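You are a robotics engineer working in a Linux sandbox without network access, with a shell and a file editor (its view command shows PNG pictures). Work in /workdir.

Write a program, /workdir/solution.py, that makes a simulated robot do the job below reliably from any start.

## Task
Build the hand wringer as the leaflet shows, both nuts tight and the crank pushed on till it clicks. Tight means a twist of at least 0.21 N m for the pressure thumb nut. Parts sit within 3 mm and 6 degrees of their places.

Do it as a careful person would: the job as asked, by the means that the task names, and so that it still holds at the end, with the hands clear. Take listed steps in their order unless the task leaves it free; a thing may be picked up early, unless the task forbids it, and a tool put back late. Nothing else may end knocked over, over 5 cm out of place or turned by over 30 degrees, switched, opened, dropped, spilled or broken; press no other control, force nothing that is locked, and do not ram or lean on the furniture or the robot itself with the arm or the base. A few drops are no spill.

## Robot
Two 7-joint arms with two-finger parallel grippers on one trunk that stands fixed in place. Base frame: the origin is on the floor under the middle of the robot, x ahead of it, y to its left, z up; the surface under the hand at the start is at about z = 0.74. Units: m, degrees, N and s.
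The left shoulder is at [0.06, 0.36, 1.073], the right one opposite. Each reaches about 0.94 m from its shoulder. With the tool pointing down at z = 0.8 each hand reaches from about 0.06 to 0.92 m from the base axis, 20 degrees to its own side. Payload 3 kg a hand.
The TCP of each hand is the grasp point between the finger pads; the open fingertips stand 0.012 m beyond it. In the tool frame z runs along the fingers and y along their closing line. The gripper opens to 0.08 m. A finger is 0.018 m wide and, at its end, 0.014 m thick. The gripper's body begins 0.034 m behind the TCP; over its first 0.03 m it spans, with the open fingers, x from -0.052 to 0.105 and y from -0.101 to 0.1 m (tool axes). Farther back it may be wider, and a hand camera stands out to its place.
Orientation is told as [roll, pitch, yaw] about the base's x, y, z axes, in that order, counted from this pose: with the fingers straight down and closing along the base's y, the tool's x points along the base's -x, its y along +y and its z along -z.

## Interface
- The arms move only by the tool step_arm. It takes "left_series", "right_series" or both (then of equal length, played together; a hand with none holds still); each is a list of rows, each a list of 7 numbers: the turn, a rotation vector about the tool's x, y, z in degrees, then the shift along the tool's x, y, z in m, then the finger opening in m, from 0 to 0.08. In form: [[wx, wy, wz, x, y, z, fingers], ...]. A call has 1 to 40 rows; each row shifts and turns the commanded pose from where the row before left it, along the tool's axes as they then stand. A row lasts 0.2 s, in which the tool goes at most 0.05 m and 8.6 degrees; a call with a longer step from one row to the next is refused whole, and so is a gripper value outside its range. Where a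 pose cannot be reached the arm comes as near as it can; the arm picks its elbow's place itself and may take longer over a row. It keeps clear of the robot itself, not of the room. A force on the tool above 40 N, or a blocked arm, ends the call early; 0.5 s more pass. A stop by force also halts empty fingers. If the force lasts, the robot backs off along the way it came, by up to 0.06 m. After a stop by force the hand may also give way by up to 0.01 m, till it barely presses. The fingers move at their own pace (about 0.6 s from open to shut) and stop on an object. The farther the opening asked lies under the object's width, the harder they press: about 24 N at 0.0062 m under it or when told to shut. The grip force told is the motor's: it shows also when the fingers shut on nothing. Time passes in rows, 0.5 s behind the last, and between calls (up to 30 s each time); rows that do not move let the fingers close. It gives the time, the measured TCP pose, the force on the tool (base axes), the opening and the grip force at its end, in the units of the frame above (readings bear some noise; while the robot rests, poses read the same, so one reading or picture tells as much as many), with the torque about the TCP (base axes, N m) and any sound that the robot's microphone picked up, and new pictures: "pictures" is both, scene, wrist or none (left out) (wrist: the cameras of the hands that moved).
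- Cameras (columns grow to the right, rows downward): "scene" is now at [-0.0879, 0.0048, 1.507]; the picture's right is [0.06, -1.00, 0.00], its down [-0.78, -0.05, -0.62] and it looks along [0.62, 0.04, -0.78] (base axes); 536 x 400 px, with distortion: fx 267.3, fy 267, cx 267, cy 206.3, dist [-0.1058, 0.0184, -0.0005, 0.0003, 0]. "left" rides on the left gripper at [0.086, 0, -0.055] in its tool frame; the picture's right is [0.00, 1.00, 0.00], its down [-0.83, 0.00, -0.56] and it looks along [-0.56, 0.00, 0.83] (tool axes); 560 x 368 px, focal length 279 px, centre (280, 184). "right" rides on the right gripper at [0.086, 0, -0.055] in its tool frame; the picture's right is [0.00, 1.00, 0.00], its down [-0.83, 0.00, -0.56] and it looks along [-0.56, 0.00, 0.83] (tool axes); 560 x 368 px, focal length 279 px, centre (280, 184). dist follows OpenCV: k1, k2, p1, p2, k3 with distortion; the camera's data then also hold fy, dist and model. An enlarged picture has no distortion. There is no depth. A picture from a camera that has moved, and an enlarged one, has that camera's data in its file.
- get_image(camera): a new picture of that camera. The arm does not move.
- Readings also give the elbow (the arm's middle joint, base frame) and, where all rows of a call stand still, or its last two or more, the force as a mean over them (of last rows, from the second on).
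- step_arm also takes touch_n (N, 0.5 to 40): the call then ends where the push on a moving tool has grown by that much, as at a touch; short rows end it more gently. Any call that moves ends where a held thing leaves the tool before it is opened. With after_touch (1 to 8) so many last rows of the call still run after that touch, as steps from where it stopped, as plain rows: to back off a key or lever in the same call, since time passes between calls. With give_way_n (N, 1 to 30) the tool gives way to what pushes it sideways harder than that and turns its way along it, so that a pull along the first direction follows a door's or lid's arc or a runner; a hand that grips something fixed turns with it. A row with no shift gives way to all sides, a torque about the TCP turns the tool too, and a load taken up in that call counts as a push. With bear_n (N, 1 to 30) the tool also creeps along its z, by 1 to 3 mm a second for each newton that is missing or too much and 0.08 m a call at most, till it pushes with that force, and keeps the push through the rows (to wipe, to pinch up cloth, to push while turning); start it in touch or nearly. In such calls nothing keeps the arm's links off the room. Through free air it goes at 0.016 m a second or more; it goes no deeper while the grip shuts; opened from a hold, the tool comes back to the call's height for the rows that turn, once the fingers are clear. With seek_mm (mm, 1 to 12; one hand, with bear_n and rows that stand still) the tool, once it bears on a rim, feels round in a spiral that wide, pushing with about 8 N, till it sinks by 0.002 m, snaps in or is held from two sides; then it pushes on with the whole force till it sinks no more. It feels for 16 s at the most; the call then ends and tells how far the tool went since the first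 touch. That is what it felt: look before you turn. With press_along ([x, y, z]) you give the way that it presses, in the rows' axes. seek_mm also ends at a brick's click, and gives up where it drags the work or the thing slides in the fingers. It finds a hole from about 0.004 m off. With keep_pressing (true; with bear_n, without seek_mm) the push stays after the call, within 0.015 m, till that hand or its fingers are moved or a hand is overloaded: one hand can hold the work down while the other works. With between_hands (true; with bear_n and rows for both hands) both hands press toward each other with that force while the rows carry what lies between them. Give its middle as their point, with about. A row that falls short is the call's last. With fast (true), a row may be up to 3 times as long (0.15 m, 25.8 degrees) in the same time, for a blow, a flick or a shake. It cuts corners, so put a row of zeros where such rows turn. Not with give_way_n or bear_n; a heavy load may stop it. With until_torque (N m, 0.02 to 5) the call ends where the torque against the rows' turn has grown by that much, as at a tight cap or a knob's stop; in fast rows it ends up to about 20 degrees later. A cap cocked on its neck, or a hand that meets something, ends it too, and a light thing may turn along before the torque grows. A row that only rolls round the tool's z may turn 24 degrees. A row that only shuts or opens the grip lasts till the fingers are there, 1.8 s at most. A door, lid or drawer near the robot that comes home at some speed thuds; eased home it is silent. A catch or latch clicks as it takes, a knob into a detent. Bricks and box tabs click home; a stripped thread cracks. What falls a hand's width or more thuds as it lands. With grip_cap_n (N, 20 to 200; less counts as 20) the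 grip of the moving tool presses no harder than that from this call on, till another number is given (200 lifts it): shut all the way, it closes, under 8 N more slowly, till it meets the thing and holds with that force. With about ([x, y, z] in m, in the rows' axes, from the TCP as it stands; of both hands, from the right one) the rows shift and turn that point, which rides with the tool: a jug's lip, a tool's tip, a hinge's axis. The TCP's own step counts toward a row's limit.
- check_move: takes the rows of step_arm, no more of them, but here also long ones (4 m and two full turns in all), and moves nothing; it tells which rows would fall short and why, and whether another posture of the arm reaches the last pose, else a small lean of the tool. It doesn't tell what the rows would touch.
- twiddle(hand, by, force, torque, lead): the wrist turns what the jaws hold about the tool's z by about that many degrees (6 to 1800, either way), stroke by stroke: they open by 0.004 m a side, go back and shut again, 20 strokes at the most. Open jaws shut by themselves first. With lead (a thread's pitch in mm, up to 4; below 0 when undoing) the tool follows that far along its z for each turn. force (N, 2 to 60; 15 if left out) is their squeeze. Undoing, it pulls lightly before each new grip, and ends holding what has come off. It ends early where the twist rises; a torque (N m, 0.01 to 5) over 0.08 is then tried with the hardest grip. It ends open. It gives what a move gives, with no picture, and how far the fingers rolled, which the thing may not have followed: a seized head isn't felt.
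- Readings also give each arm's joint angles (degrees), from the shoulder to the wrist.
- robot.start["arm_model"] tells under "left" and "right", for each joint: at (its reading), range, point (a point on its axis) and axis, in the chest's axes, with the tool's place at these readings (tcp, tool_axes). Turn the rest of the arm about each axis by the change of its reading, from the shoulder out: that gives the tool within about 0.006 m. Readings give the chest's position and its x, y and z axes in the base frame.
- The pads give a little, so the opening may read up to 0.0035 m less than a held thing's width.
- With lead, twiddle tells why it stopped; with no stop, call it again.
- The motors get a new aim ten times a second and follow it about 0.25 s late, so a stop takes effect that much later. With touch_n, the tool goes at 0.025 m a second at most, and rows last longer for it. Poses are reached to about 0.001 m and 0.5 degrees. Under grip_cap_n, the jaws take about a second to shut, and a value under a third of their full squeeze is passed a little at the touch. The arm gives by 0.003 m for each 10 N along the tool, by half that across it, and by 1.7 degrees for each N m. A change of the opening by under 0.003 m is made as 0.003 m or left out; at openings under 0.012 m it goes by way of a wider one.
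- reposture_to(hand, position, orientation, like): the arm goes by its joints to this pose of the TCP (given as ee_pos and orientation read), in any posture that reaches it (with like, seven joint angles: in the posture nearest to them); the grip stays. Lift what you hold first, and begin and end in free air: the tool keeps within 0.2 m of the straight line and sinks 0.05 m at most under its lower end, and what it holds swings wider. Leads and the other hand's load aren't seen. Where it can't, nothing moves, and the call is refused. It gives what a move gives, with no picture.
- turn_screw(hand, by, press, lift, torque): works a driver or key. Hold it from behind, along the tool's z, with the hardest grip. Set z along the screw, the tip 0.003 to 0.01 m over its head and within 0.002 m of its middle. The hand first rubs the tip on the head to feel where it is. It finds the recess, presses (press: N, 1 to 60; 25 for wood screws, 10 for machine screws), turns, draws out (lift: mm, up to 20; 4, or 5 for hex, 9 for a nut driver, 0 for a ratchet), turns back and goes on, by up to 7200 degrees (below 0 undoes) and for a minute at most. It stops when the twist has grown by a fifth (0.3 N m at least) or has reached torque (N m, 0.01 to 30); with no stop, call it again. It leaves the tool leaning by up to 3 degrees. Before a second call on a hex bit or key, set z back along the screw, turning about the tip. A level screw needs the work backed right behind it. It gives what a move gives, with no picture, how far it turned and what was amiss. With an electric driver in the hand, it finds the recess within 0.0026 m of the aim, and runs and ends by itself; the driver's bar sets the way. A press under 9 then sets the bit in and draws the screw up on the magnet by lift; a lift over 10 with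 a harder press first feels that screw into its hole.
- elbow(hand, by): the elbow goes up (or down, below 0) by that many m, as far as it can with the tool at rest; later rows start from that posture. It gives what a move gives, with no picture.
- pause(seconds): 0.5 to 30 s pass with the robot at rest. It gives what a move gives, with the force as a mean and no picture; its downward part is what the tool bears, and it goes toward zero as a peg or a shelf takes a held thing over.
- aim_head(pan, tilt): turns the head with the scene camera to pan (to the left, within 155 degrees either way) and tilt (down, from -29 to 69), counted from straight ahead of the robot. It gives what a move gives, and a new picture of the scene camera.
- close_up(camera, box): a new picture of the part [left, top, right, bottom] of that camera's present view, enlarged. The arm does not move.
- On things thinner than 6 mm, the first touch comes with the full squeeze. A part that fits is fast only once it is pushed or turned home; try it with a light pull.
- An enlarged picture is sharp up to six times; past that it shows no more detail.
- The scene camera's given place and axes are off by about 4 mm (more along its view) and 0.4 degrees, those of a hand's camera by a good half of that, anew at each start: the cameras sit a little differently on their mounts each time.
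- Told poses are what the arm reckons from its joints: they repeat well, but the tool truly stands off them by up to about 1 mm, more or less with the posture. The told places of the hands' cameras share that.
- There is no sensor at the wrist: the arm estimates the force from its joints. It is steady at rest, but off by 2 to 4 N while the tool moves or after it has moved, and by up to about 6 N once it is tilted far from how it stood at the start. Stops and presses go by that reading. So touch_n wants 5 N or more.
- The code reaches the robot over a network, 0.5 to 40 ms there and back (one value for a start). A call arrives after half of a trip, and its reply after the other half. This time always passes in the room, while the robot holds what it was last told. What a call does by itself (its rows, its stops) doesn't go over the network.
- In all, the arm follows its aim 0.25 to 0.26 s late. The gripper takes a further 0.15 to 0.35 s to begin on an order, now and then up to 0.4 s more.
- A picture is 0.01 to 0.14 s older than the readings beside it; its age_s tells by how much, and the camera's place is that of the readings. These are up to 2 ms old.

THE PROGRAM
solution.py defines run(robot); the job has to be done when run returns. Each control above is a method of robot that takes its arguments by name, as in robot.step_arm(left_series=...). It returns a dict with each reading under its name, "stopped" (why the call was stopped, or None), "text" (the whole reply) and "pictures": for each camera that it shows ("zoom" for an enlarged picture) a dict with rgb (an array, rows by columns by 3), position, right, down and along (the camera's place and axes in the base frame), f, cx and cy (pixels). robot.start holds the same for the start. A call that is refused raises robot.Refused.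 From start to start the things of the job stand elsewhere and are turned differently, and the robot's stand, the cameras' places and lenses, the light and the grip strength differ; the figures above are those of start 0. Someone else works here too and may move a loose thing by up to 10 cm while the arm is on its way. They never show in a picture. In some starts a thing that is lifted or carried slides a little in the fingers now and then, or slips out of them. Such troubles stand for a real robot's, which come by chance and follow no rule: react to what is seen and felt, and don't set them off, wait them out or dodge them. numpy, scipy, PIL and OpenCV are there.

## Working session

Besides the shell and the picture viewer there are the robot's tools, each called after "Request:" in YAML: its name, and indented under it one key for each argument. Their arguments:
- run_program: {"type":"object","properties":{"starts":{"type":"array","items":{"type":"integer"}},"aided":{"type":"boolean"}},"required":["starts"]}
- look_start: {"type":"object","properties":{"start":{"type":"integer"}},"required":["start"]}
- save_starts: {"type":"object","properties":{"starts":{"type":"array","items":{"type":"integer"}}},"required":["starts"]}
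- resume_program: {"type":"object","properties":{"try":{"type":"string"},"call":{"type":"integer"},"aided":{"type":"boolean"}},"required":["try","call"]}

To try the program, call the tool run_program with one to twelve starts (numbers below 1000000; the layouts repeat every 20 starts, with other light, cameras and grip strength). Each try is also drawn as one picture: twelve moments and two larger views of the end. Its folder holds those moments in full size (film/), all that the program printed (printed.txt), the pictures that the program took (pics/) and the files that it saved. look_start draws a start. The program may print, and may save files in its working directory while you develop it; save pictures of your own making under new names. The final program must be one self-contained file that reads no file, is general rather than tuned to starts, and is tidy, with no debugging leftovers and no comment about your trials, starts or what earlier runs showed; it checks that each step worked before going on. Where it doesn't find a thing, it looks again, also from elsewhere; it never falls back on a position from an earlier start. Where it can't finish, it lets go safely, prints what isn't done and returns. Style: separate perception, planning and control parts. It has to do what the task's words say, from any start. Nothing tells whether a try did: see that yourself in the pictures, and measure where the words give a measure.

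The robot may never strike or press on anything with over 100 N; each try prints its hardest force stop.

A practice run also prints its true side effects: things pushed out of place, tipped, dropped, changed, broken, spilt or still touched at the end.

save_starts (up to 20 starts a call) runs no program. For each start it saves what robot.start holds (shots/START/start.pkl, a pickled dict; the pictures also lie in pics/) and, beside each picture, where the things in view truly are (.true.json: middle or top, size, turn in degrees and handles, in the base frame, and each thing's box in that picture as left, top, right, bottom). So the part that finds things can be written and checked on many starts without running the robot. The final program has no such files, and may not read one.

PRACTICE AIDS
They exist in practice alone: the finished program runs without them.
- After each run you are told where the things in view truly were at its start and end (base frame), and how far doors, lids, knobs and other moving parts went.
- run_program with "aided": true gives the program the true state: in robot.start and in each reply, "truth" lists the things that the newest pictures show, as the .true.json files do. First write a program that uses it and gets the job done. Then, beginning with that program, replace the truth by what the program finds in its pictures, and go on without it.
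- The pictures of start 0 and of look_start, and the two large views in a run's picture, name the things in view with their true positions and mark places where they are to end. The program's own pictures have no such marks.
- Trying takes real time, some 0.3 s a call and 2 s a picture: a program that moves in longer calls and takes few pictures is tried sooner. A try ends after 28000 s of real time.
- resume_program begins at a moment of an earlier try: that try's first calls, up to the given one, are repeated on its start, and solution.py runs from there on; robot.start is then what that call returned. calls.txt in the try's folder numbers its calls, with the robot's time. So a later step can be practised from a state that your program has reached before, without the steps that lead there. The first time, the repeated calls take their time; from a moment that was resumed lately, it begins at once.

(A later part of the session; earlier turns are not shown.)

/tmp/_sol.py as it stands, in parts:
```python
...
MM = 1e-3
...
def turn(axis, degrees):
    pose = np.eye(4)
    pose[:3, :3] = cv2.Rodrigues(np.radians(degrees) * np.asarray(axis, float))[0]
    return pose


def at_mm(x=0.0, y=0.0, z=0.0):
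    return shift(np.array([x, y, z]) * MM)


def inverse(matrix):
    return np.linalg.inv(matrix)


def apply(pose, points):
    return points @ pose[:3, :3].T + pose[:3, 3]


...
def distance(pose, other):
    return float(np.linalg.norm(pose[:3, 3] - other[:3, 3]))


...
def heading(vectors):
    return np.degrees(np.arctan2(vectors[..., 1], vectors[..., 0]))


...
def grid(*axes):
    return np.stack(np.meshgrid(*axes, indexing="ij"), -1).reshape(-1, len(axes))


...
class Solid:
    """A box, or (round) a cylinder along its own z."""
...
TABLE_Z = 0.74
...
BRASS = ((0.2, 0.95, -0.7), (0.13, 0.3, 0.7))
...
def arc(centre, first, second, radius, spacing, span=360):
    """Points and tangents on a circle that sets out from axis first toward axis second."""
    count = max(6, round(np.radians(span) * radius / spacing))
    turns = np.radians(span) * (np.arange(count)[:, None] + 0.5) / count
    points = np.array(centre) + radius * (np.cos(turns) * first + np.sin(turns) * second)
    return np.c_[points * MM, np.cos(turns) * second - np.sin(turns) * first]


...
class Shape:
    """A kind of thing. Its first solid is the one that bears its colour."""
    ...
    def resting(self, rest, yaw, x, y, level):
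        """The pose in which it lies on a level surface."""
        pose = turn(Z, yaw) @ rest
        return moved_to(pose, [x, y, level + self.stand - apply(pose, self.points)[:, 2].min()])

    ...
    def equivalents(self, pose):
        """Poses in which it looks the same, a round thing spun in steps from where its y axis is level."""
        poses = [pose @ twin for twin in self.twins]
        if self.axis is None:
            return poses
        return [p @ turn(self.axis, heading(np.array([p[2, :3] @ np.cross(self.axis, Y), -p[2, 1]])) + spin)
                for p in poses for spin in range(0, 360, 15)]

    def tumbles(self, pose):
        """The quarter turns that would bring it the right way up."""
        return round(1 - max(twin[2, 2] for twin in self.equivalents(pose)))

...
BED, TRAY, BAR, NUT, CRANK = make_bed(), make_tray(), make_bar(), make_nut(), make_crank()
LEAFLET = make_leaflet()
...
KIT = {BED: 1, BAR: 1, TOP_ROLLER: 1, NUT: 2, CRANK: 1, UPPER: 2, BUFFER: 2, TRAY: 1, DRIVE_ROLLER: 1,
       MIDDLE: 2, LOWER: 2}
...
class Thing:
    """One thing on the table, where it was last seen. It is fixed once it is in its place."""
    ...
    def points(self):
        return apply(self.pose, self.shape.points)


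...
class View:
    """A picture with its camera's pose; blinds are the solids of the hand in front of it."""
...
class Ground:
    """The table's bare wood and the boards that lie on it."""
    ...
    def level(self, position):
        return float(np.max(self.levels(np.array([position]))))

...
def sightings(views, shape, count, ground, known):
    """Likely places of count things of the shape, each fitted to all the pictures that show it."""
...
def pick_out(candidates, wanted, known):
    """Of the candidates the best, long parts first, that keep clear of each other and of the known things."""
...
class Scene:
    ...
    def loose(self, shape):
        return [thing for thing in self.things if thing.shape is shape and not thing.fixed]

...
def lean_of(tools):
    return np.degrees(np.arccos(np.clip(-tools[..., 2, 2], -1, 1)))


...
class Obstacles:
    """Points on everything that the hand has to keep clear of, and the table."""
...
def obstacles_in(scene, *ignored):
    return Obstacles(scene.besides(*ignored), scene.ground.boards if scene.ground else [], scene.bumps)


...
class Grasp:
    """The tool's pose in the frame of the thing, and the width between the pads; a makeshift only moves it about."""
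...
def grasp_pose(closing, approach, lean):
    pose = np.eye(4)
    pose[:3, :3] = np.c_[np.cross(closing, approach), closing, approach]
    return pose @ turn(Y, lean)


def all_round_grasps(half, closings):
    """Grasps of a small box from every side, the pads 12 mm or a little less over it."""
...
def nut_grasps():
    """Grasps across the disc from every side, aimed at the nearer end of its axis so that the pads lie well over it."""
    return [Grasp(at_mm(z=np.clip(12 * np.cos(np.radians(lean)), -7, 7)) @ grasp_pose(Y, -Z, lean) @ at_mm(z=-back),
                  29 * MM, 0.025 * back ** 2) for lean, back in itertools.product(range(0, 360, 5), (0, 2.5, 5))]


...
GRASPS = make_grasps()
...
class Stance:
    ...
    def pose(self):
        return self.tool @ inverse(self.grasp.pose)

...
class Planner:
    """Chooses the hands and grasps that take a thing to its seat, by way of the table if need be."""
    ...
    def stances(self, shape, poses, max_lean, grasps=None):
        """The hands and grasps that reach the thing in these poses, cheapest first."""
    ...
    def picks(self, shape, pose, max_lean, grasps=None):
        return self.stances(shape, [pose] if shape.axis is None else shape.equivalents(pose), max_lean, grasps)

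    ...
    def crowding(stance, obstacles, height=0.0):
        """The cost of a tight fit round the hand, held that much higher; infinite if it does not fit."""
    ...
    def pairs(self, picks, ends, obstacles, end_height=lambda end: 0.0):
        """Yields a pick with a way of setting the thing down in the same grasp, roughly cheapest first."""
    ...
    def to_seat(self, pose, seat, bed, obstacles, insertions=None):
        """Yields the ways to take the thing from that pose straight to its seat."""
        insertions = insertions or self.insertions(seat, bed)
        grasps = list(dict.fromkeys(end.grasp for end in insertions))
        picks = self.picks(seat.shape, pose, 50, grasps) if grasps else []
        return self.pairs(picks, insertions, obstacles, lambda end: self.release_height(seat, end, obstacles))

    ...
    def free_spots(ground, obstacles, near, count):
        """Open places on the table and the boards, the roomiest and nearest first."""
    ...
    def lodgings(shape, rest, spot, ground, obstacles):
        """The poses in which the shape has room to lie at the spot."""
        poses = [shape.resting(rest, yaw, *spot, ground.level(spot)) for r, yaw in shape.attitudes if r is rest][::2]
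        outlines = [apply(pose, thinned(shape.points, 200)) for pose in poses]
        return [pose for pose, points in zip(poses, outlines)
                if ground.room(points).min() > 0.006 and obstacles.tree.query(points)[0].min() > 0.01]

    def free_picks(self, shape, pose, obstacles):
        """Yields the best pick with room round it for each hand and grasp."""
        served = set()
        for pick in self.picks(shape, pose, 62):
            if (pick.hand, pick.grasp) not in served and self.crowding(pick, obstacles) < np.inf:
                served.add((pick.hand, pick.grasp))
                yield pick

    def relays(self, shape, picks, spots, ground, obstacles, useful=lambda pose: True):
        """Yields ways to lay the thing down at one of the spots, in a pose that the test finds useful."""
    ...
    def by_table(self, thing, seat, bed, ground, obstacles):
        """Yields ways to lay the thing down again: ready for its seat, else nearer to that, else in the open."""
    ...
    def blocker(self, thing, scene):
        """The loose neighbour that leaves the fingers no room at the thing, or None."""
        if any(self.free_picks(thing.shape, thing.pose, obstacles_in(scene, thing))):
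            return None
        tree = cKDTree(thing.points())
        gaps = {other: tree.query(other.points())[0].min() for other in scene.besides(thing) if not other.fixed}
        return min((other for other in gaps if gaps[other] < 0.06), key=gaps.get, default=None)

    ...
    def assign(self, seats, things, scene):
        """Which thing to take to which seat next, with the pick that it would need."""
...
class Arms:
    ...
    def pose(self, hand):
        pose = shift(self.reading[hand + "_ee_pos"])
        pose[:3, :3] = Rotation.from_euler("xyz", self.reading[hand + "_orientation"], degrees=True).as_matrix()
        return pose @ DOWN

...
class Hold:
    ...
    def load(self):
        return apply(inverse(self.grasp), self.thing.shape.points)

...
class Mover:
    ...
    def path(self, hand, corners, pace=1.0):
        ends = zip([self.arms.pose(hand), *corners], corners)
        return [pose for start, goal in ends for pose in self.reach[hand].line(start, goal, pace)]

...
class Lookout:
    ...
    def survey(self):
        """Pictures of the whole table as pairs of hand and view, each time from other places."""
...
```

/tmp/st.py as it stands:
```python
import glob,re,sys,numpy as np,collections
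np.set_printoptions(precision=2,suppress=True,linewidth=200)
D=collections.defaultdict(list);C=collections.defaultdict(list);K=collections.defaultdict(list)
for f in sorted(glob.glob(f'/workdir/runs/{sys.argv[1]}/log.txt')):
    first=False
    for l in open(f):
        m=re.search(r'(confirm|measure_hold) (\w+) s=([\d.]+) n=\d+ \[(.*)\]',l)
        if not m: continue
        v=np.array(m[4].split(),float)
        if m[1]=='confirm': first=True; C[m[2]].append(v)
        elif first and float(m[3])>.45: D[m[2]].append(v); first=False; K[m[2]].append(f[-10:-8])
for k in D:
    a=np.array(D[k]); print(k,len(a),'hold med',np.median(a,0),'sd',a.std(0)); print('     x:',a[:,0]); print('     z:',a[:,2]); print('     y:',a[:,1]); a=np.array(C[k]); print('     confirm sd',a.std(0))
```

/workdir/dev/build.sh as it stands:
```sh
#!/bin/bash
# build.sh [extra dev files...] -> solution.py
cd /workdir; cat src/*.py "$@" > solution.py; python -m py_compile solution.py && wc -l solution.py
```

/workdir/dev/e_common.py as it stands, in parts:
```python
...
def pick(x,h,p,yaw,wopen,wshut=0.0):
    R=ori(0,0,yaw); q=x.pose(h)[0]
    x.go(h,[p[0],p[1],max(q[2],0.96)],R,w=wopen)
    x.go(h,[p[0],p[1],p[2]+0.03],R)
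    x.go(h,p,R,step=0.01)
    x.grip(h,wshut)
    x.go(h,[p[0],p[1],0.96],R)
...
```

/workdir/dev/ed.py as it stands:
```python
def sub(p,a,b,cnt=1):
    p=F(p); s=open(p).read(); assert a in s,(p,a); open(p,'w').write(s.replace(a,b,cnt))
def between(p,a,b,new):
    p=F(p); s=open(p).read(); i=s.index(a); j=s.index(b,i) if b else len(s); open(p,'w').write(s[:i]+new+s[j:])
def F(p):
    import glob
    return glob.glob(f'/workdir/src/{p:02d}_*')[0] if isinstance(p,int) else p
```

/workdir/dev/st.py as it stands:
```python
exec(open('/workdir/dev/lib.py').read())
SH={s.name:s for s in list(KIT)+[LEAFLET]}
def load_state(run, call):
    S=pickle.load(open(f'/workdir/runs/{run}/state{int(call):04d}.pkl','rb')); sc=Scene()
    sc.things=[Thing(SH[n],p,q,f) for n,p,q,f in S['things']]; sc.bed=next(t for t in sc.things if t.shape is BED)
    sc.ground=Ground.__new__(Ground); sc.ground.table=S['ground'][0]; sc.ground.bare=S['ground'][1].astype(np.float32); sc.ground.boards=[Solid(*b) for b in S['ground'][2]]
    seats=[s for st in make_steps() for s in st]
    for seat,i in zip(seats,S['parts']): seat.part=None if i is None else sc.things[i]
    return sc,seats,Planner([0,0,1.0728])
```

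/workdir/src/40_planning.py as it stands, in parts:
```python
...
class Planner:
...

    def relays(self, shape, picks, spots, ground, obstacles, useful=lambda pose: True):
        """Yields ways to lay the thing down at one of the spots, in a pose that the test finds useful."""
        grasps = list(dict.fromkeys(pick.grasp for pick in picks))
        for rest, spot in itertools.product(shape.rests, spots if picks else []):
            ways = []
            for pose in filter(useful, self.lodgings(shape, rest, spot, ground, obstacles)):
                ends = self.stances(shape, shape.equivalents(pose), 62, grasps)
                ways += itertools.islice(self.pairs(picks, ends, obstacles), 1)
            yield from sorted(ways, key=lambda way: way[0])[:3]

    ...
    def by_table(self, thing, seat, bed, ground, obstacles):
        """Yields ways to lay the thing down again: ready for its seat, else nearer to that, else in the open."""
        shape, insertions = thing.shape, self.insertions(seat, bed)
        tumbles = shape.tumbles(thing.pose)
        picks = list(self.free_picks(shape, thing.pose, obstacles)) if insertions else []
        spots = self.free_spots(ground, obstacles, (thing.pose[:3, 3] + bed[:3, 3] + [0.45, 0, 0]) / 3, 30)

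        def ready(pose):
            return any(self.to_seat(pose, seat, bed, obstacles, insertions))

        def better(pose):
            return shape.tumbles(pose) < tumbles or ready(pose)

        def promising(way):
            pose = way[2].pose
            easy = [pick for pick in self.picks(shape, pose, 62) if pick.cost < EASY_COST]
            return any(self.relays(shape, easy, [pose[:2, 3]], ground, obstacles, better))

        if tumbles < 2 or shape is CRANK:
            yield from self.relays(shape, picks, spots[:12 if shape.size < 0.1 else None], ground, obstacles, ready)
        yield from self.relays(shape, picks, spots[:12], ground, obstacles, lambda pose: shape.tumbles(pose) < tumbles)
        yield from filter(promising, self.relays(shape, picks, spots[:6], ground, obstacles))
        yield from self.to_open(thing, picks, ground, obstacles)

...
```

```bash
cd /workdir; cat > /tmp/nq6.py <<'EOF'
exec(open('/tmp/nq.py').read().split("if __name__")[0])
OLD=Shape("thumb nut", BRASS, NUT.solids, [arc((0, 0, z), X, Y, r, gap) for r, z, gap in ((4.3, 7, 0.5), (14.9, 7, 1), (14.9, -3, 1), (8.6, -7, 1), (4.3, -7, 0.5))], 1.0, NUT.rests, [np.eye(4)], Z)
def V(p): return View(cv2.imdecode(p['png'],1),p['lens'],p['camera'],[Solid(*b) for b in p['blinds']],p['tint'])
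SH={s.name:s for s in [*KIT,LEAFLET]}
t0=time.time()
for d in sorted(glob.glob('/workdir/runs/02[78]_*')):
    if time.time()-t0>90: break
    k=pickle.load(open(sorted(glob.glob(d+'/k*survey.pkl'))[0],'rb')); vs=[V(p) for p in k['views']]; g=Ground(vs)
    th=[Thing(SH[n],p,q) for n,p,q,f in k['things']]; nuts=[t for t in th if t.shape is NUT]; known=[t for t in th if t.shape is not NUT]
    o=d[-2:]
    for s in (OLD,NUT):
        o+=' | '+' '.join('%.2f%s'%(t.quality,'' if min(distance(t.pose,n.pose) for n in nuts)<.01 else '!')+'^'*s.tumbles(t.pose) for t in pick_out(sightings(vs,s,2,g,known),{s:3},known))
    print(o,flush=True)
EOF
(timeout 110 python3 dev/t_drop.py 3 24 nut > /tmp/o0.txt 2>&1 &); timeout 120 python3 /tmp/nq6.py; sleep 15; cat /tmp/o0.txt
```

```text
74 | 1.24 1.19 | 1.23 1.20
75 | 1.28 1.22 | 1.27 1.22
76 | 1.22 1.21 0.50!^ | 1.23 1.22 0.56!^
77 | 1.24 0.99 | 1.23 0.98
78 | 1.19 1.04 | 1.19 1.03
79 | 1.22 1.08 | 1.21 1.09
80 | 1.20 1.20 | 1.21 1.21 0.53!^
81 | 1.19 1.10 | 1.19 1.11
82 | 1.17 1.17 | 1.18 1.18
83 | 1.23 0.96 0.64!^ | 1.24 0.93 0.68!^
84 | 1.21 1.19 | 1.21 1.21
85 | 1.03 1.01 | 1.03 1.01
86 | 1.23 0.90 0.66!^ | 1.21 0.88 0.77!^
87 | 1.18 0.90 0.52!^ | 1.19 0.91 0.53!^
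88 | 1.16 0.98 0.70!^ | 1.16 0.99 0.72!^
89 | 1.22 1.07 | 1.23 1.08
90 | 1.22 1.14 | 1.21 1.15
91 | 1.18 1.14 | 1.18 1.15
92 | 1.20 1.18 | 1.21 1.20
93 | 1.18 0.98 | 1.20 0.97
52 thumb nut rest0 at [0.7  0.16] gap 46: seat[0>0] 1s
50 thumb nut rest2 at [0.56 0.15] gap 72: l[0>0] l[0>0] l[0>0] l[0>0] l[0>0] l[0>0] LOOP 67s
50 thumb nut rest0 at [0.6  0.12] gap 21: seat[0>0] 1s
```

```bash
cd /workdir; pkill -f t_drop; cat dev/st.py; cat > /tmp/nq7.py <<'EOF'
exec(open('/workdir/dev/st.py').read())
NEW=GRASPS[NUT]; OLDG=all_round_grasps(np.array([12, 14.5, 7]) * MM, [(Y, 0)])
P=Planner([0,0,1.0728]); ob=Obstacles([],[])
for name,gr in (('old',OLDG),('new',NEW)):
    GRASPS[NUT]=gr
    for a,b in ((2,1),(1,0),(2,0)):
        pa=NUT.resting(NUT.rests[a],0,.55,.25,TABLE_Z); picks=list(P.free_picks(NUT,pa,ob)); grasps=list(dict.fromkeys(p.grasp for p in picks)); best=[]
        for yaw in (range(0,360,24) if b==1 else [0]):
            pb=NUT.resting(NUT.rests[b],yaw,.55,.25,TABLE_Z)
            best+=[(round(c,1),round(lean_of(p.tool)),round(lean_of(e.tool))) for c,p,e in itertools.islice(P.pairs(picks,P.stances(NUT,NUT.equivalents(pb),62,grasps),ob),1)]
        print(name,a,b,sorted(best)[:6],len(best))
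EOF
timeout 200 python3 /tmp/nq7.py
```

```text
exec(open('/workdir/dev/lib.py').read())
SH={s.name:s for s in list(KIT)+[LEAFLET]}
def load_state(run, call):
    S=pickle.load(open(f'/workdir/runs/{run}/state{int(call):04d}.pkl','rb')); sc=Scene()
    sc.things=[Thing(SH[n],p,q,f) for n,p,q,f in S['things']]; sc.bed=next(t for t in sc.things if t.shape is BED)
    sc.ground=Ground.__new__(Ground); sc.ground.table=S['ground'][0]; sc.ground.bare=S['ground'][1].astype(np.float32); sc.ground.boards=[Solid(*b) for b in S['ground'][2]]
    seats=[s for st in make_steps() for s in st]
    for seat,i in zip(seats,S['parts']): seat.part=None if i is None else sc.things[i]
    return sc,seats,Planner([0,0,1.0728])
old 2 1 [(np.float64(5.8), 55, 35), (np.float64(5.9), 55, 35), (np.float64(6.0), 55, 35), (np.float64(6.1), 55, 35), (np.float64(6.1), 55, 35), (np.float64(6.1), 55, 35)] 15
old 1 0 [(np.float64(6.1), 35, 55)] 1
old 2 0 [] 0
new 2 1 [] 0
new 1 0 [] 0
new 2 0 [] 0
```

```bash
cd /workdir; cat > /tmp/e33.py <<'EOF'
exec(open('/workdir/dev/ed.py').read())
between(40,'def nut_grasps','def lengthwise_grasps','''def nut_grasps():
    """Grasps across the disc from every side, aimed at the nearer end of its axis so that the pads lie well over it.

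    The last ones tip it over: with them the hand clears the table whether the nut lies flat or stands on its rim.
    """
    grasps = [Grasp(at_mm(z=np.clip(12 * np.cos(np.radians(lean)), -7, 7)) @ grasp_pose(Y, -Z, lean) @ at_mm(z=-back),
                    29 * MM, 0.025 * back ** 2) for lean, back in itertools.product(range(0, 360, 5), (0, 2.5, 5))]
    return grasps + [Grasp(turn(X, flip) @ at_mm(6.4 + spare, 0, 12.4 + spare) @ grasp_pose(Y, -Z, 58.5), 29 * MM, spare)
                     for flip, spare in grid((0, 180), (0, 1))]


''')
EOF
python3 /tmp/e33.py; awk 'length>120' src/*.py; timeout 100 python3 /tmp/nq7.py; (timeout 70 python3 dev/t_drop.py 3 24 nut > /tmp/o0.txt 2>&1 &); timeout 70 python3 dev/t_drop.py 4 24 nut; cat /tmp/o0.txt
```

```text
    return grasps + [Grasp(turn(X, flip) @ at_mm(6.4 + spare, 0, 12.4 + spare) @ grasp_pose(Y, -Z, 58.5), 29 * MM, spare)
old 2 1 [(np.float64(5.8), 55, 35), (np.float64(5.9), 55, 35), (np.float64(6.0), 55, 35), (np.float64(6.1), 55, 35), (np.float64(6.1), 55, 35), (np.float64(6.1), 55, 35)] 15
old 1 0 [(np.float64(6.1), 35, 55)] 1
old 2 0 [] 0
new 2 1 [(np.float64(5.1), 58, 32), (np.float64(5.2), 58, 32), (np.float64(5.2), 58, 32), (np.float64(5.4), 58, 32), (np.float64(5.4), 58, 32), (np.float64(5.4), 58, 32)] 15
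new 1 0 [(np.float64(5.4), 32, 58)] 1
new 2 0 [] 0
53 thumb nut rest1 at [0.32 0.04] gap 37: l[0>0] r[32>58] seat[0>0] 56s
52 thumb nut rest0 at [0.7  0.16] gap 46: seat[0>0] 1s
```

```bash
cd /workdir; python3 - <<'EOF'
exec(open('/workdir/dev/ed.py').read())
between(40,'    return grasps + [Grasp(turn(X, flip)','def lengthwise_grasps','''    tipping = grasp_pose(Y, -Z, 58.5)
    return grasps + [Grasp(turn(X, flip) @ at_mm(6.4 + spare, 0, 12.4 + spare) @ tipping, 29 * MM, spare)
                     for flip, spare in grid((0, 180), (0, 1))]


''')
EOF
cat > /tmp/nq8.py <<'EOF'
exec(open('/workdir/dev/st.py').read())
if sys.argv[1]=='old': GRASPS[NUT]=all_round_grasps(np.array([12, 14.5, 7]) * MM, [(Y, 0)])
def state(run):
    for f in sorted(glob.glob(f'/workdir/runs/{run}/state*.pkl')):
        sc,seats,P=load_state(run,f[-8:-4]); seat=next((s for s in seats if s.part is None),None)
        if seat and seat.shape is NUT and sc.loose(NUT): return sc,seats,P,seat
for run,ri,xy in (('015_start50',2,(.56,.15)),('028_start87',2,(.73,-.28)),('028_start87',2,(.63,.1)),('015_start53',1,(.32,.04)),('028_start86',2,(.4,.3)),('028_start84',2,(.45,-.35)),('028_start85',1,(.45,.35))):
    sc,seats,P,seat=state(run); th=sc.loose(NUT)[0]; sh=NUT
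    th.pose=NUT.resting(NUT.rests[ri],20,*xy,sc.ground.level(np.array(xy))); o=f'{run} {ri} {xy}:'
    for k in range(5):
        t0=time.time(); ob=obstacles_in(sc,th); empty=[s for s in seats if s.shape is sh and s.part is None]
        w=next((w for s in empty for w in itertools.islice(P.to_seat(th.pose,s,sc.bed.pose,ob),1)),None)
        if w: o+=' seat'; break
        w=next(P.by_table(th,seat,sc.bed.pose,sc.ground,ob),None)
        if not w: o+=' FAIL'; break
        th.pose=w[2].pose; o+=f' {w[1].hand[0]}[{lean_of(w[1].tool):.0f}>{lean_of(w[2].tool):.0f}]{th.pose[:2,3].round(2)} {time.time()-t0:.0f}s'
    print(o,flush=True)
EOF
(timeout 150 python3 /tmp/nq8.py old > /tmp/o0.txt 2>&1 &); timeout 150 python3 /tmp/nq8.py new; echo OLD; cat /tmp/o0.txt
```

```text
015_start50 2 (0.56, 0.15): l[58>32][0.53 0.09] 4s l[0>0][0.56 0.14] 34s l[0>0][0.53 0.09] 31s l[0>0][0.56 0.14] 36s l[0>0][0.53 0.09] 31s
OLD
015_start50 2 (0.56, 0.15): l[55>35][0.53 0.09] 3s l[0>0][0.56 0.14] 21s l[0>0][0.53 0.09] 19s l[0>0][0.56 0.14] 22s l[0>0][0.53 0.09] 19s
028_start87 2 (0.73, -0.28): r[55>35][0.63 0.05] 2s l[35>55][0.63 0.11] 3s seat
028_start87 2 (0.63, 0.1): l[55>35][0.63 0.12] 4s r[0>0][ 0.74 -0.28] 17s r[35>55][ 0.74 -0.28] 2s seat
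015_start53 1 (0.32, 0.04): r[10>10][ 0.33 -0.15] 8s l[60>30][ 0.33 -0.15] 4s seat
028_start86 2 (0.4, 0.3): l[55>35][ 0.53 -0.09] 1s r[35>55][ 0.53 -0.09] 2s seat
028_start84 2 (0.45, -0.35): r[60>30][ 0.44 -0.03] 3s r[0>0][ 0.39 -0.06] 12s l[35>55][ 0.44 -0.03] 2s seat
028_start85 1 (0.45, 0.35): r[35>55][0.47 0.26] 1s seat
```

```bash
cd /workdir; cat > /tmp/nq9.py <<'EOF'
exec(open('/tmp/nq8.py').read().split("for run,ri,xy")[0])
sc,seats,P,seat=state('015_start50'); th=sc.loose(NUT)[0]; ob=obstacles_in(sc,th); bed=sc.bed.pose
print(bed[:3,3],heading(bed[:3,0]))
spots=P.free_spots(sc.ground,ob,(np.array([.56,.15,0])+bed[:3,3]+[.45,0,0])/3,30); print(np.round(spots[:12],2).tolist())
for spot in spots[:6]:
    o=str(spot.round(2))
    for pose in P.lodgings(NUT,NUT.rests[1],spot,sc.ground,ob):
        t=time.time(); picks=[p for p in P.picks(NUT,pose,62,GRASPS[NUT][-4:-2]) if P.crowding(p,ob)<np.inf]
        o+=' %.0f:'%heading(pose[:3,2])+','.join(f'{p.hand[0]}{p.cost:.1f}' for p in picks[:2])
    print(o)
t=time.time(); P.picks(NUT,pose,62); print('picks',time.time()-t); t=time.time(); print(len(list(P.free_picks(NUT,pose,ob))),'free',time.time()-t)
print(len(NUT.attitudes),[y for r,y in NUT.attitudes if r is NUT.rests[1]])
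EOF
timeout 100 python3 /tmp/nq9.py new
```

```text
[0.67 0.07 0.74] -124.02731618568593
[[0.53, 0.09], [0.56, 0.14], [0.51, 0.03], [0.59, 0.18], [0.81, 0.06], [0.89, 0.44], [0.89, -0.3], [0.74, -0.04], [0.87, 0.5], [0.56, -0.45], [0.62, -0.45], [0.53, 0.2]]
[0.53 0.09] -90: -66: -42: -18: 6: 30: 54: 78:l1.3,l2.3 102:l1.3,l2.3 126:l1.3,l2.3 150:l1.6,r2.3 174:l1.4,r1.7 -162:r1.4,l1.7 -138:r1.3,l2.3 -114:
[0.56 0.14] -90: -66: -42: -18: 6: 30: 54: 78: 102: 126:l1.2,l2.2 150:l1.5,r2.3 174:l1.4,r1.8 -162:r1.4,l1.6 -138:r1.3,l2.1 -114:
[0.51 0.03] -90: -66: -42: -18: 6: 30: 54: 78: 102:l1.3,l2.3 126:l1.3,l2.3 150:l1.3,r2.2 174:l1.4,r1.7 -162:r1.4,l1.8 -138:r1.3,r2.3 -114:r2.8,r3.8
[0.59 0.18] -90: -66: -42: -18: 6: 30: 54: 78: 102: 126: 150:l1.3,l2.3 174:l1.3,r1.8 -162:r1.5,l1.5 -138:r1.4,l1.9 -114:
[0.81 0.06] -90: -66: -42: -18: 6: 30: 54: 78: 102: 126: 150: 174: -162: -138: -114:
[0.89 0.44] -90: -66: -42: -18: 6: 30: 54: 78: 102: 126:l2.4,l3.3 150: 174: -162: -138: -114:l3.1,l4.1
picks 0.011429786682128906
16 free 0.2748847007751465
32 [0, 12, 24, 36, 48, 60, 72, 84, 96, 108, 120, 132, 144, 156, 168, 180, 192, 204, 216, 228, 240, 252, 264, 276, 288, 300, 312, 324, 336, 348]
```

```bash
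cd /workdir; python3 - <<'EOF'
exec(open('/workdir/dev/ed.py').read())
sub(40,'useful=lambda pose: True):','useful=lambda pose: True, most=3):')
sub(40,'key=lambda way: way[0])[:3]','key=lambda way: way[0])[:most]')
sub(40,'self.relays(shape, picks, spots[:6], ground, obstacles))','self.relays(shape, picks, spots[:6], ground, obstacles, most=None))')
EOF
awk 'length>120' src/*.py; sed -i "s/(.45,.35))):/(.45,.35)))[int(sys.argv[2])::2]:/" /tmp/nq8.py; (timeout 170 python3 /tmp/nq8.py new 1 > /tmp/o0.txt 2>&1 &); timeout 170 python3 /tmp/nq8.py new 0; cat /tmp/o0.txt
```

```text
015_start50 2 (0.56, 0.15): l[58>32][0.53 0.09] 4s r[0>0][0.53 0.09] 10s r[32>58][0.53 0.09] 6s seat
028_start87 2 (0.63, 0.1): l[58>32][0.63 0.12] 4s r[0>0][ 0.74 -0.28] 36s r[32>58][ 0.74 -0.28] 2s seat
028_start86 2 (0.4, 0.3): l[58>32][ 0.53 -0.09] 1s r[32>58][ 0.53 -0.09] 2s seat
028_start85 1 (0.45, 0.35): FAIL
028_start87 2 (0.73, -0.28): r[58>32][ 0.74 -0.28] 3s r[0>0][ 0.74 -0.28] 16s r[32>58][ 0.74 -0.28] 2s seat
015_start53 1 (0.32, 0.04): r[10>10][ 0.33 -0.15] 9s l[32>58][ 0.33 -0.15] 5s seat
028_start84 2 (0.45, -0.35): r[58>32][ 0.44 -0.03] 3s r[0>0][ 0.44 -0.03] 10s l[32>58][ 0.44 -0.03] 4s seat
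```

```bash
cd /workdir; cat > /tmp/nq10.py <<'EOF'
exec(open('/tmp/nq8.py').read().split("for run,ri,xy")[0])
sc,seats,P,seat=state('028_start85'); th=sc.loose(NUT)[0]; xy=(.45,.35)
th.pose=NUT.resting(NUT.rests[1],20,*xy,sc.ground.level(np.array(xy))); ob=obstacles_in(sc,th)
print([(t.shape.name,t.pose[:3,3].round(3)) for t in sc.things if not t.fixed],'gap',ob.tree.query(th.points())[0].min(),len(list(P.free_picks(NUT,th.pose,ob))), P.blocker(th,sc) and P.blocker(th,sc).shape.name)
EOF
timeout 100 python3 /tmp/nq10.py new
```

```text
[('thumb nut', array([0.45, 0.35, 0.76])), ('thumb nut', array([0.49, 0.07, 0.75])), ('crank', array([ 0.67, -0.29,  0.76]))] gap 0.00789165737624966 0 None
```

```bash
cd /workdir; python3 - <<'EOF'
exec(open('/workdir/dev/ed.py').read())
between(40,'    grasps = [Grasp(at_mm(z=np.clip(12','def lengthwise_grasps','''    grasps = [Grasp(at_mm(z=np.clip(12 * np.cos(np.radians(lean)), -7, 7)) @ grasp_pose(Y, -Z, lean) @ at_mm(z=-back),
                    29 * MM, 0.025 * back ** 2) for lean, back in grid(range(0, 360, 5), (0, 2.5, 5, 8, 11))]
    deep_enough = [grasp for grasp in grasps if apply(inverse(grasp.pose), 2 * MM * Z)[2] < 14.1 * MM]
    tipping = grasp_pose(Y, -Z, 58.5)
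    return deep_enough + [Grasp(turn(X, flip) @ at_mm(6.4 + spare, 0, 12.4 + spare) @ tipping, 29 * MM, spare)
                          for flip, spare in grid((0, 180), (0, 1))]


''')
EOF
awk 'length>120' src/*.py; (timeout 170 python3 /tmp/nq8.py new 1 > /tmp/o0.txt 2>&1 &); timeout 170 python3 /tmp/nq8.py new 0; cat /tmp/o0.txt
cat > /tmp/nq11.py <<'EOF'
exec(open('/tmp/nq8.py').read().split("for run,ri,xy")[0])
NEW=GRASPS[NUT]; OLDG=all_round_grasps(np.array([12, 14.5, 7]) * MM, [(Y, 0)]); print(len(NEW))
for run in sorted(glob.glob('/workdir/runs/028_*')):
    sc,seats,P,seat=state(os.path.basename(run)); o=run[-2:]
    for gr in (OLDG,NEW):
        GRASPS[NUT]=gr; s,th,pick=P.assign([x for x in seats if x.shape is NUT and x.part is None],sc.loose(NUT),sc)
        o+=' | '+(f'{pick.hand} {pick.tool[:3,3].round(3)} {pick.grasp.pose[:3,3]*1e3} {pick.opening:.3f}' if pick else 'none')
    print(o)
EOF
timeout 100 python3 /tmp/nq11.py new
```

```text
015_start50 2 (0.56, 0.15): l[58>32][0.53 0.09] 4s r[0>0][0.53 0.09] 12s r[32>58][0.53 0.09] 7s seat
028_start87 2 (0.63, 0.1): l[58>32][0.63 0.12] 4s r[0>0][ 0.74 -0.28] 43s r[32>58][ 0.74 -0.28] 2s seat
028_start86 2 (0.4, 0.3): l[58>32][ 0.53 -0.09] 2s r[32>58][ 0.53 -0.09] 3s seat
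028_start85 1 (0.45, 0.35): l[0>0][0.47 0.26] 5s r[32>58][0.47 0.  ] 3s seat
028_start87 2 (0.73, -0.28): r[58>32][ 0.74 -0.28] 3s r[0>0][ 0.74 -0.28] 18s r[32>58][ 0.74 -0.28] 2s seat
015_start53 1 (0.32, 0.04): r[10>10][ 0.33 -0.15] 11s l[32>58][ 0.33 -0.15] 6s seat
028_start84 2 (0.45, -0.35): r[58>32][ 0.44 -0.03] 4s r[0>0][ 0.44 -0.03] 13s l[32>58][ 0.44 -0.03] 5s seat
299
84 | left [0.38 0.05 0.76] [0.  0.  9.5] 0.049 | left [0.38 0.05 0.76] [0.  0.  9.5] 0.049
85 | left [0.49 0.07 0.76] [0.  0.  9.5] 0.049 | left [0.49 0.07 0.76] [0.  0.  9.5] 0.049
86 | right [ 0.53 -0.18  0.77] [0.  0.  9.5] 0.049 | right [ 0.53 -0.18  0.77] [0.  0.  9.5] 0.049
87 | left [ 0.37 -0.06  0.76] [0.  0.  9.5] 0.049 | left [ 0.37 -0.06  0.76] [0.  0.  9.5] 0.049
88 | left [0.46 0.14 0.76] [0.  0.  9.5] 0.049 | left [0.46 0.14 0.76] [0.  0.  9.5] 0.049
89 | left [0.36 0.59 0.76] [0.  0.  9.5] 0.049 | left [0.36 0.59 0.76] [0.  0.  9.5] 0.049
90 | left [0.52 0.34 0.77] [0.  0.  9.5] 0.049 | left [0.52 0.34 0.77] [0.  0.  9.5] 0.049
91 | left [0.5  0.04 0.76] [0.  0.  9.5] 0.049 | left [0.5  0.04 0.76] [0.  0.  9.5] 0.049
92 | right [ 0.42 -0.42  0.76] [0.  0.  9.5] 0.049 | right [ 0.42 -0.42  0.76] [0.  0.  9.5] 0.049
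93 | left [0.3  0.04 0.76] [0.  0.  9.5] 0.049 | left [0.3  0.04 0.76] [0.  0.  9.5] 0.049
```

```bash
cd /workdir; dev/build.sh; python3 -m pyflakes solution.py 2>/dev/null | head; python3 -c "import solution; print('ok')"; wc -l solution.py; grep -n -i -E "debug|pickle|open\(" solution.py | grep -v "to_open\|MORPH_OPEN"; cp solution.py notes/final_032.py; rm -rf /tmp/src_032; cp -r src /tmp/src_032
```

```text
2590 solution.py
ok
2590 solution.py
```

Request:
run_program:
  starts: [107,114,115,116,117,118,119,120,121,122,123]

```text
start 107: the simulator could not run this start; take another

start 114: the program ran to its end; ended at 1284 s after 800 calls; force stops 0; side effects: none; picture: runs/032_start114/film.png
truly, at the start (base frame, m): wringer bed middle [0.617, 0.048, 0.815], turned -60.0 degrees; lower bearing block middle [0.434, 0.246, 0.768], turned -69.0 degrees; middle bearing block middle [0.498, 0.308, 0.767], turned -94.0 degrees; top bearing block middle [0.502, 0.364, 0.758], turned -94.0 degrees; rubber buffer middle [0.471, 0.444, 0.755], turned 96.0 degrees; lower bearing block middle [0.578, -0.122, 0.759], turned -104.0 degrees; middle bearing block middle [0.498, -0.253, 0.767], turned -90.0 degrees; top bearing block middle [0.498, -0.309, 0.758], turned -90.0 degrees; rubber buffer middle [0.498, -0.365, 0.755], turned -90.0 degrees; drip tray middle [0.585, -0.234, 0.756], turned -90.0 degrees; cream drive roller middle [0.664, -0.29, 0.767], turned 0.0 degrees; red top roller middle [0.666, 0.333, 0.767], turned -4.0 degrees; top bar middle [0.602, 0.365, 0.755], turned 89.0 degrees; pressure thumb nut middle [0.383, 0.363, 0.747], turned 22.0 degrees; pressure thumb nut middle [0.421, -0.087, 0.747], turned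 100.0 degrees; crank middle [0.584, -0.375, 0.759], turned 67.0 degrees
truly, at the end (base frame, m): wringer bed middle [0.617, 0.048, 0.815], turned -60.0 degrees; lower bearing block middle [0.568, 0.133, 0.779], turned 120.0 degrees; middle bearing block middle [0.567, 0.133, 0.816], turned 120.0 degrees; top bearing block middle [0.568, 0.133, 0.843], turned 120.0 degrees; rubber buffer middle [0.568, 0.133, 0.858], turned -60.0 degrees; lower bearing block middle [0.666, -0.037, 0.779], turned -60.0 degrees; middle bearing block middle [0.665, -0.037, 0.816], turned -60.0 degrees; top bearing block middle [0.666, -0.038, 0.843], turned -60.0 degrees; drip tray middle [0.617, 0.048, 0.767], turned -60.0 degrees; cream drive roller middle [0.613, 0.055, 0.797], turned 30.0 degrees; red top roller middle [0.616, 0.048, 0.834], turned 30.0 degrees; top bar middle [0.617, 0.049, 0.87], turned 120.0 degrees; pressure thumb nut middle [0.552, 0.123, 0.883], turned -101.0 degrees; pressure thumb nut middle [0.681, -0.028, 0.883], turned 52.0 degrees; crank middle [0.543, 0.175, 0.776], turned 30.0 degrees
The wringer is built: both nuts are tight and the crank has clicked.

start 115: the simulator could not run this start; take another

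start 116: the simulator could not run this start; take another

start 117: the program ran to its end; ended at 1563 s after 939 calls; force stops 0; side effects: none; picture: runs/032_start117/film.png
truly, at the start (base frame, m): wringer bed middle [0.564, -0.006, 0.815], turned 5.0 degrees; lower bearing block middle [0.561, 0.122, 0.759], turned 28.0 degrees; middle bearing block middle [0.506, 0.316, 0.767], turned -89.0 degrees; top bearing block middle [0.505, 0.372, 0.758], turned -89.0 degrees; rubber buffer middle [0.687, 0.098, 0.746], turned 17.0 degrees; lower bearing block middle [0.374, -0.298, 0.764], turned -97.0 degrees; middle bearing block middle [0.512, -0.245, 0.767], turned 56.0 degrees; top bearing block middle [0.519, -0.311, 0.758], turned 0.0 degrees; rubber buffer middle [0.498, -0.365, 0.755], turned -90.0 degrees; drip tray middle [0.585, -0.234, 0.756], turned -90.0 degrees; cream drive roller middle [0.664, -0.29, 0.767], turned 0.0 degrees; red top roller middle [0.672, 0.356, 0.767], turned 1.0 degrees; top bar middle [0.592, 0.354, 0.755], turned -89.0 degrees; pressure thumb nut middle [0.419, 0.252, 0.756], turned 43.0 degrees; pressure thumb nut middle [0.488, -0.114, 0.747], turned 51.0 degrees; crank middle [0.584, -0.375, 0.759], turned 67.0 degrees
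truly, at the end (base frame, m): wringer bed middle [0.564, -0.006, 0.815], turned 5.0 degrees; lower bearing block middle [0.466, -0.014, 0.779], turned 5.0 degrees; middle bearing block middle [0.662, 0.002, 0.816], turned -175.0 degrees; top bearing block middle [0.662, 0.002, 0.843], turned -175.0 degrees; lower bearing block middle [0.662, 0.003, 0.779], turned 5.0 degrees; middle bearing block middle [0.466, -0.014, 0.816], turned 5.0 degrees; top bearing block middle [0.466, -0.014, 0.843], turned 5.0 degrees; rubber buffer middle [0.662, 0.003, 0.858], turned 5.0 degrees; drip tray middle [0.565, -0.005, 0.767], turned -176.0 degrees; cream drive roller middle [0.557, -0.006, 0.797], turned 95.0 degrees; red top roller middle [0.565, -0.006, 0.834], turned 95.0 degrees; top bar middle [0.563, -0.006, 0.87], turned 5.0 degrees; pressure thumb nut middle [0.66, 0.02, 0.883], turned -34.0 degrees; pressure thumb nut middle [0.468, -0.032, 0.883], turned 20.0 degrees; crank middle [0.418, -0.016, 0.776], turned 95.0 degrees
The wringer is built: both nuts are tight and the crank has clicked.

start 118: the program ran to its end; ended at 1355 s after 808 calls; force stops 0; side effects: none; picture: runs/032_start118/film.png
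truly, at the start (base frame, m): wringer bed middle [0.626, 0.024, 0.815], turned 62.0 degrees; lower bearing block middle [0.533, 0.469, 0.766], turned 49.0 degrees; middle bearing block middle [0.589, 0.279, 0.767], turned -25.0 degrees; top bearing block middle [0.564, 0.353, 0.758], turned -79.0 degrees; rubber buffer middle [0.511, 0.25, 0.755], turned -52.0 degrees; lower bearing block middle [0.458, -0.238, 0.768], turned -10.0 degrees; middle bearing block middle [0.541, -0.252, 0.767], turned -93.0 degrees; top bearing block middle [0.555, -0.312, 0.758], turned -151.0 degrees; rubber buffer middle [0.556, -0.387, 0.755], turned 1.0 degrees; drip tray middle [0.629, -0.238, 0.756], turned -93.0 degrees; cream drive roller middle [0.705, -0.299, 0.767], turned -3.0 degrees; red top roller middle [0.731, 0.368, 0.767], turned 11.0 degrees; top bar middle [0.653, 0.352, 0.755], turned -79.0 degrees; pressure thumb nut middle [0.44, 0.076, 0.747], turned -150.0 degrees; pressure thumb nut middle [0.438, -0.15, 0.749], turned -5.0 degrees; crank middle [0.62, -0.379, 0.759], turned 63.0 degrees
truly, at the end (base frame, m): wringer bed middle [0.626, 0.024, 0.815], turned 62.0 degrees; lower bearing block middle [0.672, 0.111, 0.779], turned 62.0 degrees; middle bearing block middle [0.672, 0.111, 0.816], turned 62.0 degrees; top bearing block middle [0.672, 0.111, 0.843], turned -118.0 degrees; rubber buffer middle [0.671, 0.111, 0.858], turned 62.0 degrees; lower bearing block middle [0.581, -0.063, 0.779], turned 62.0 degrees; middle bearing block middle [0.581, -0.062, 0.816], turned 62.0 degrees; top bearing block middle [0.58, -0.063, 0.843], turned -118.0 degrees; rubber buffer middle [0.581, -0.063, 0.858], turned 62.0 degrees; drip tray middle [0.625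, 0.025, 0.767], turned -118.0 degrees; cream drive roller middle [0.622, 0.018, 0.797], turned 152.0 degrees; red top roller middle [0.626, 0.024, 0.834], turned -28.0 degrees; top bar middle [0.626, 0.025, 0.87], turned -118.0 degrees; pressure thumb nut middle [0.656, 0.12, 0.883], turned 172.0 degrees; pressure thumb nut middle [0.596, -0.071, 0.883], turned -140.0 degrees; crank middle [0.557, -0.105, 0.776], turned 152.0 degrees
The wringer is built: both nuts are tight and the crank has clicked.

start 119: the simulator could not run this start; take another

start 120: the simulator could not run this start; take another

start 121: the simulator could not run this start; take another

start 122: the program ran to its end; ended at 1321 s after 810 calls; force stops 0; side effects: none; picture: runs/032_start122/film.png
truly, at the start (base frame, m): wringer bed middle [0.69, 0.041, 0.815], turned -6.0 degrees; lower bearing block middle [0.526, 0.276, 0.759], turned -23.0 degrees; middle bearing block middle [0.648, 0.293, 0.767], turned -90.0 degrees; top bearing block middle [0.669, 0.38, 0.758], turned 44.0 degrees; rubber buffer middle [0.596, 0.422, 0.755], turned -144.0 degrees; lower bearing block middle [0.821, -0.102, 0.759], turned 61.0 degrees; middle bearing block middle [0.648, -0.253, 0.767], turned -90.0 degrees; top bearing block middle [0.673, -0.316, 0.758], turned 12.0 degrees; rubber buffer middle [0.648, -0.365, 0.755], turned -90.0 degrees; drip tray middle [0.735, -0.234, 0.756], turned -90.0 degrees; cream drive roller middle [0.814, -0.29, 0.767], turned 0.0 degrees; red top roller middle [0.814, 0.33, 0.767], turned 0.0 degrees; top bar middle [0.735, 0.33, 0.755], turned -90.0 degrees; pressure thumb nut middle [0.54, 0.351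, 0.749], turned -118.0 degrees; pressure thumb nut middle [0.624, -0.469, 0.747], turned 10.0 degrees; crank middle [0.734, -0.375, 0.759], turned 67.0 degrees
truly, at the end (base frame, m): wringer bed middle [0.69, 0.041, 0.815], turned -6.0 degrees; lower bearing block middle [0.592, 0.051, 0.779], turned -6.0 degrees; middle bearing block middle [0.787, 0.03, 0.816], turned 174.0 degrees; top bearing block middle [0.788, 0.031, 0.843], turned -6.0 degrees; rubber buffer middle [0.787, 0.031, 0.858], turned 175.0 degrees; lower bearing block middle [0.788, 0.031, 0.779], turned 174.0 degrees; middle bearing block middle [0.592, 0.051, 0.816], turned -6.0 degrees; top bearing block middle [0.592, 0.051, 0.843], turned -6.0 degrees; drip tray middle [0.689, 0.041, 0.767], turned -6.0 degrees; cream drive roller middle [0.682, 0.042, 0.797], turned 84.0 degrees; red top roller middle [0.69, 0.04, 0.834], turned 84.0 degrees; top bar middle [0.689, 0.04, 0.87], turned -6.0 degrees; pressure thumb nut middle [0.789, 0.048, 0.883], turned 112.0 degrees; pressure thumb nut middle [0.59, 0.033, 0.883], turned -36.0 degrees; crank middle [0.543, 0.057, 0.776], turned 84.0 degrees
The wringer is built: both nuts are tight and the crank has clicked.

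start 123: the program ran to its end; ended at 1310 s after 814 calls; force stops 0; side effects: none; picture: runs/032_start123/film.png
truly, at the start (base frame, m): wringer bed middle [0.547, 0.094, 0.815], turned 100.0 degrees; lower bearing block middle [0.36, 0.519, 0.768], turned -76.0 degrees; middle bearing block middle [0.442, 0.374, 0.767], turned -12.0 degrees; top bearing block middle [0.448, 0.449, 0.758], turned -90.0 degrees; rubber buffer middle [0.338, 0.228, 0.746], turned 137.0 degrees; lower bearing block middle [0.389, -0.308, 0.768], turned -143.0 degrees; middle bearing block middle [0.452, -0.161, 0.767], turned -87.0 degrees; top bearing block middle [0.455, -0.216, 0.758], turned -87.0 degrees; rubber buffer middle [0.457, -0.272, 0.755], turned -87.0 degrees; drip tray middle [0.538, -0.138, 0.756], turned -87.0 degrees; cream drive roller middle [0.62, -0.19, 0.767], turned 3.0 degrees; red top roller middle [0.614, 0.43, 0.767], turned 0.0 degrees; top bar middle [0.535, 0.43, 0.755], turned -90.0 degrees; pressure thumb nut middle [0.489, 0.277, 0.747], turned 25.0 degrees; pressure thumb nut middle [0.335, 0.1, 0.747], turned -20.0 degrees; crank middle [0.544, -0.278, 0.759], turned 69.0 degrees
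truly, at the end (base frame, m): wringer bed middle [0.547, 0.094, 0.815], turned 100.0 degrees; lower bearing block middle [0.529, 0.19, 0.779], turned -80.0 degrees; middle bearing block middle [0.529, 0.191, 0.816], turned 100.0 degrees; top bearing block middle [0.529, 0.191, 0.843], turned -80.0 degrees; lower bearing block middle [0.563, -0.003, 0.779], turned 100.0 degrees; middle bearing block middle [0.563, -0.003, 0.816], turned -80.0 degrees; rubber buffer middle [0.53, 0.191, 0.858], turned -80.0 degrees; drip tray middle [0.546, 0.095, 0.767], turned -80.0 degrees; cream drive roller middle [0.547, 0.086, 0.798], turned -171.0 degrees; red top roller middle [0.546, 0.094, 0.834], turned 10.0 degrees; top bar middle [0.547, 0.094, 0.87], turned -80.0 degrees; pressure thumb nut middle [0.581, 0.001, 0.883], turned -22.0 degrees; pressure thumb nut middle [0.512, 0.188, 0.883], turned 7.0 degrees; crank middle [0.579, -0.05, 0.778], turned -171.0 degrees; striped t-shirt middle [0.568, -0.61, 0.772], its own corners (two of the hem, then the upper outer ends) [[0.489, -0.615, 0.741], [0.561, -0.606, 0.741], [0.618, -0.709, 0.741], [0.513, -0.534, 0.741]], the middle of its top edge [0.652, -0.633, 0.745], 20% lying open; wringer bar board middle [0.5, 0.43, 0.747], turned -90.0 degrees
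The wringer is built: both nuts are tight and the crank has clicked.
```

```bash
cd /workdir; cmp solution.py notes/final_032.py && echo same; for d in runs/032_*; do echo "$d: $(ls $d | tr '\n' ' ') calls=$(wc -l < $d/calls.txt 2>/dev/null) repost=$(grep -c reposture $d/calls.txt 2>/dev/null)"; done; df -h /workdir /tmp | cat; du -sh runs; free -m; ps aux --sort=-%mem | head -5 | cut -c1-150
```

```text
same
runs/032_start107: pics printed.txt solution.py  calls= repost=
runs/032_start114: calls.txt film film.png pics printed.txt solution.py  calls=800 repost=2
runs/032_start115: pics printed.txt solution.py  calls= repost=
runs/032_start116: pics printed.txt solution.py  calls= repost=
runs/032_start117: calls.txt film film.png pics printed.txt solution.py  calls=939 repost=6
runs/032_start118: calls.txt film film.png pics printed.txt solution.py  calls=808 repost=2
runs/032_start119: pics printed.txt solution.py  calls= repost=
runs/032_start120: pics printed.txt solution.py  calls= repost=
runs/032_start121: pics printed.txt solution.py  calls= repost=
runs/032_start122: calls.txt film film.png pics printed.txt solution.py  calls=810 repost=4
runs/032_start123: calls.txt film film.png pics printed.txt solution.py  calls=814 repost=2
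Filesystem      Size  Used Avail Use% Mounted on
/dev/vda        252G   13G   70G  15% /
/dev/vda        252G   13G   70G  15% /
11G	runs
               total        used        free      shared  buff/cache   available
Mem:            3984         343        3680          13         170        3641
Swap:              0           0           0
USER       PID %CPU %MEM    VSZ   RSS TTY      STAT START   TIME COMMAND
root         1  0.4  0.3  67356 14932 ?        S<Ll Dec26   6:36 /process_api --firecracker-init --addr 0.0.0.0:2024 --max-ws-buffer-size 32768 --bloc
agent    12807  0.0  0.1   7112  4236 ?        R    17:22   0:00 ps aux --sort=-%mem
agent      444  0.0  0.0   6260  3512 ?        Ss   Dec26   0:00 bash /dev/fd/3bash: runs/032_start107/calls.txt: No such file or directory
bash: runs/032_start115/calls.txt: No such file or directory
bash: runs/032_start116/calls.txt: No such file or directory
bash: runs/032_start119/calls.txt: No such file or directory
bash: runs/032_start120/calls.txt: No such file or directory
bash: runs/032_start121/calls.txt: No such file or directory
```

```bash
cd /workdir; for s in 107 115 116 119 120 121 114 117; do d=runs/032_start$s; echo "$s pics=$(ls $d/pics | grep -c png) last=$(ls -t $d/pics | head -1) $(stat -c %y $d/pics | cut -c12-19) printed=[$(head -c 200 $d/printed.txt)]"; done; dmesg 2>/dev/null | tail -5
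```

```text
107 pics=35 last=000_left.json 16:09:28 printed=[]
115 pics=35 last=000_left.json 16:09:27 printed=[]
116 pics=35 last=000_left.json 16:09:28 printed=[]
119 pics=35 last=000_left.json 16:09:33 printed=[]
120 pics=35 last=000_left.json 16:10:39 printed=[]
121 pics=35 last=000_left.json 16:11:19 printed=[]
114 pics=239 last=000_left.json 17:12:22 printed=[The wringer is built: both nuts are tight and the crank has clicked.]
117 pics=295 last=000_left.json 17:14:08 printed=[The wringer is built: both nuts are tight and the crank has clicked.]
```

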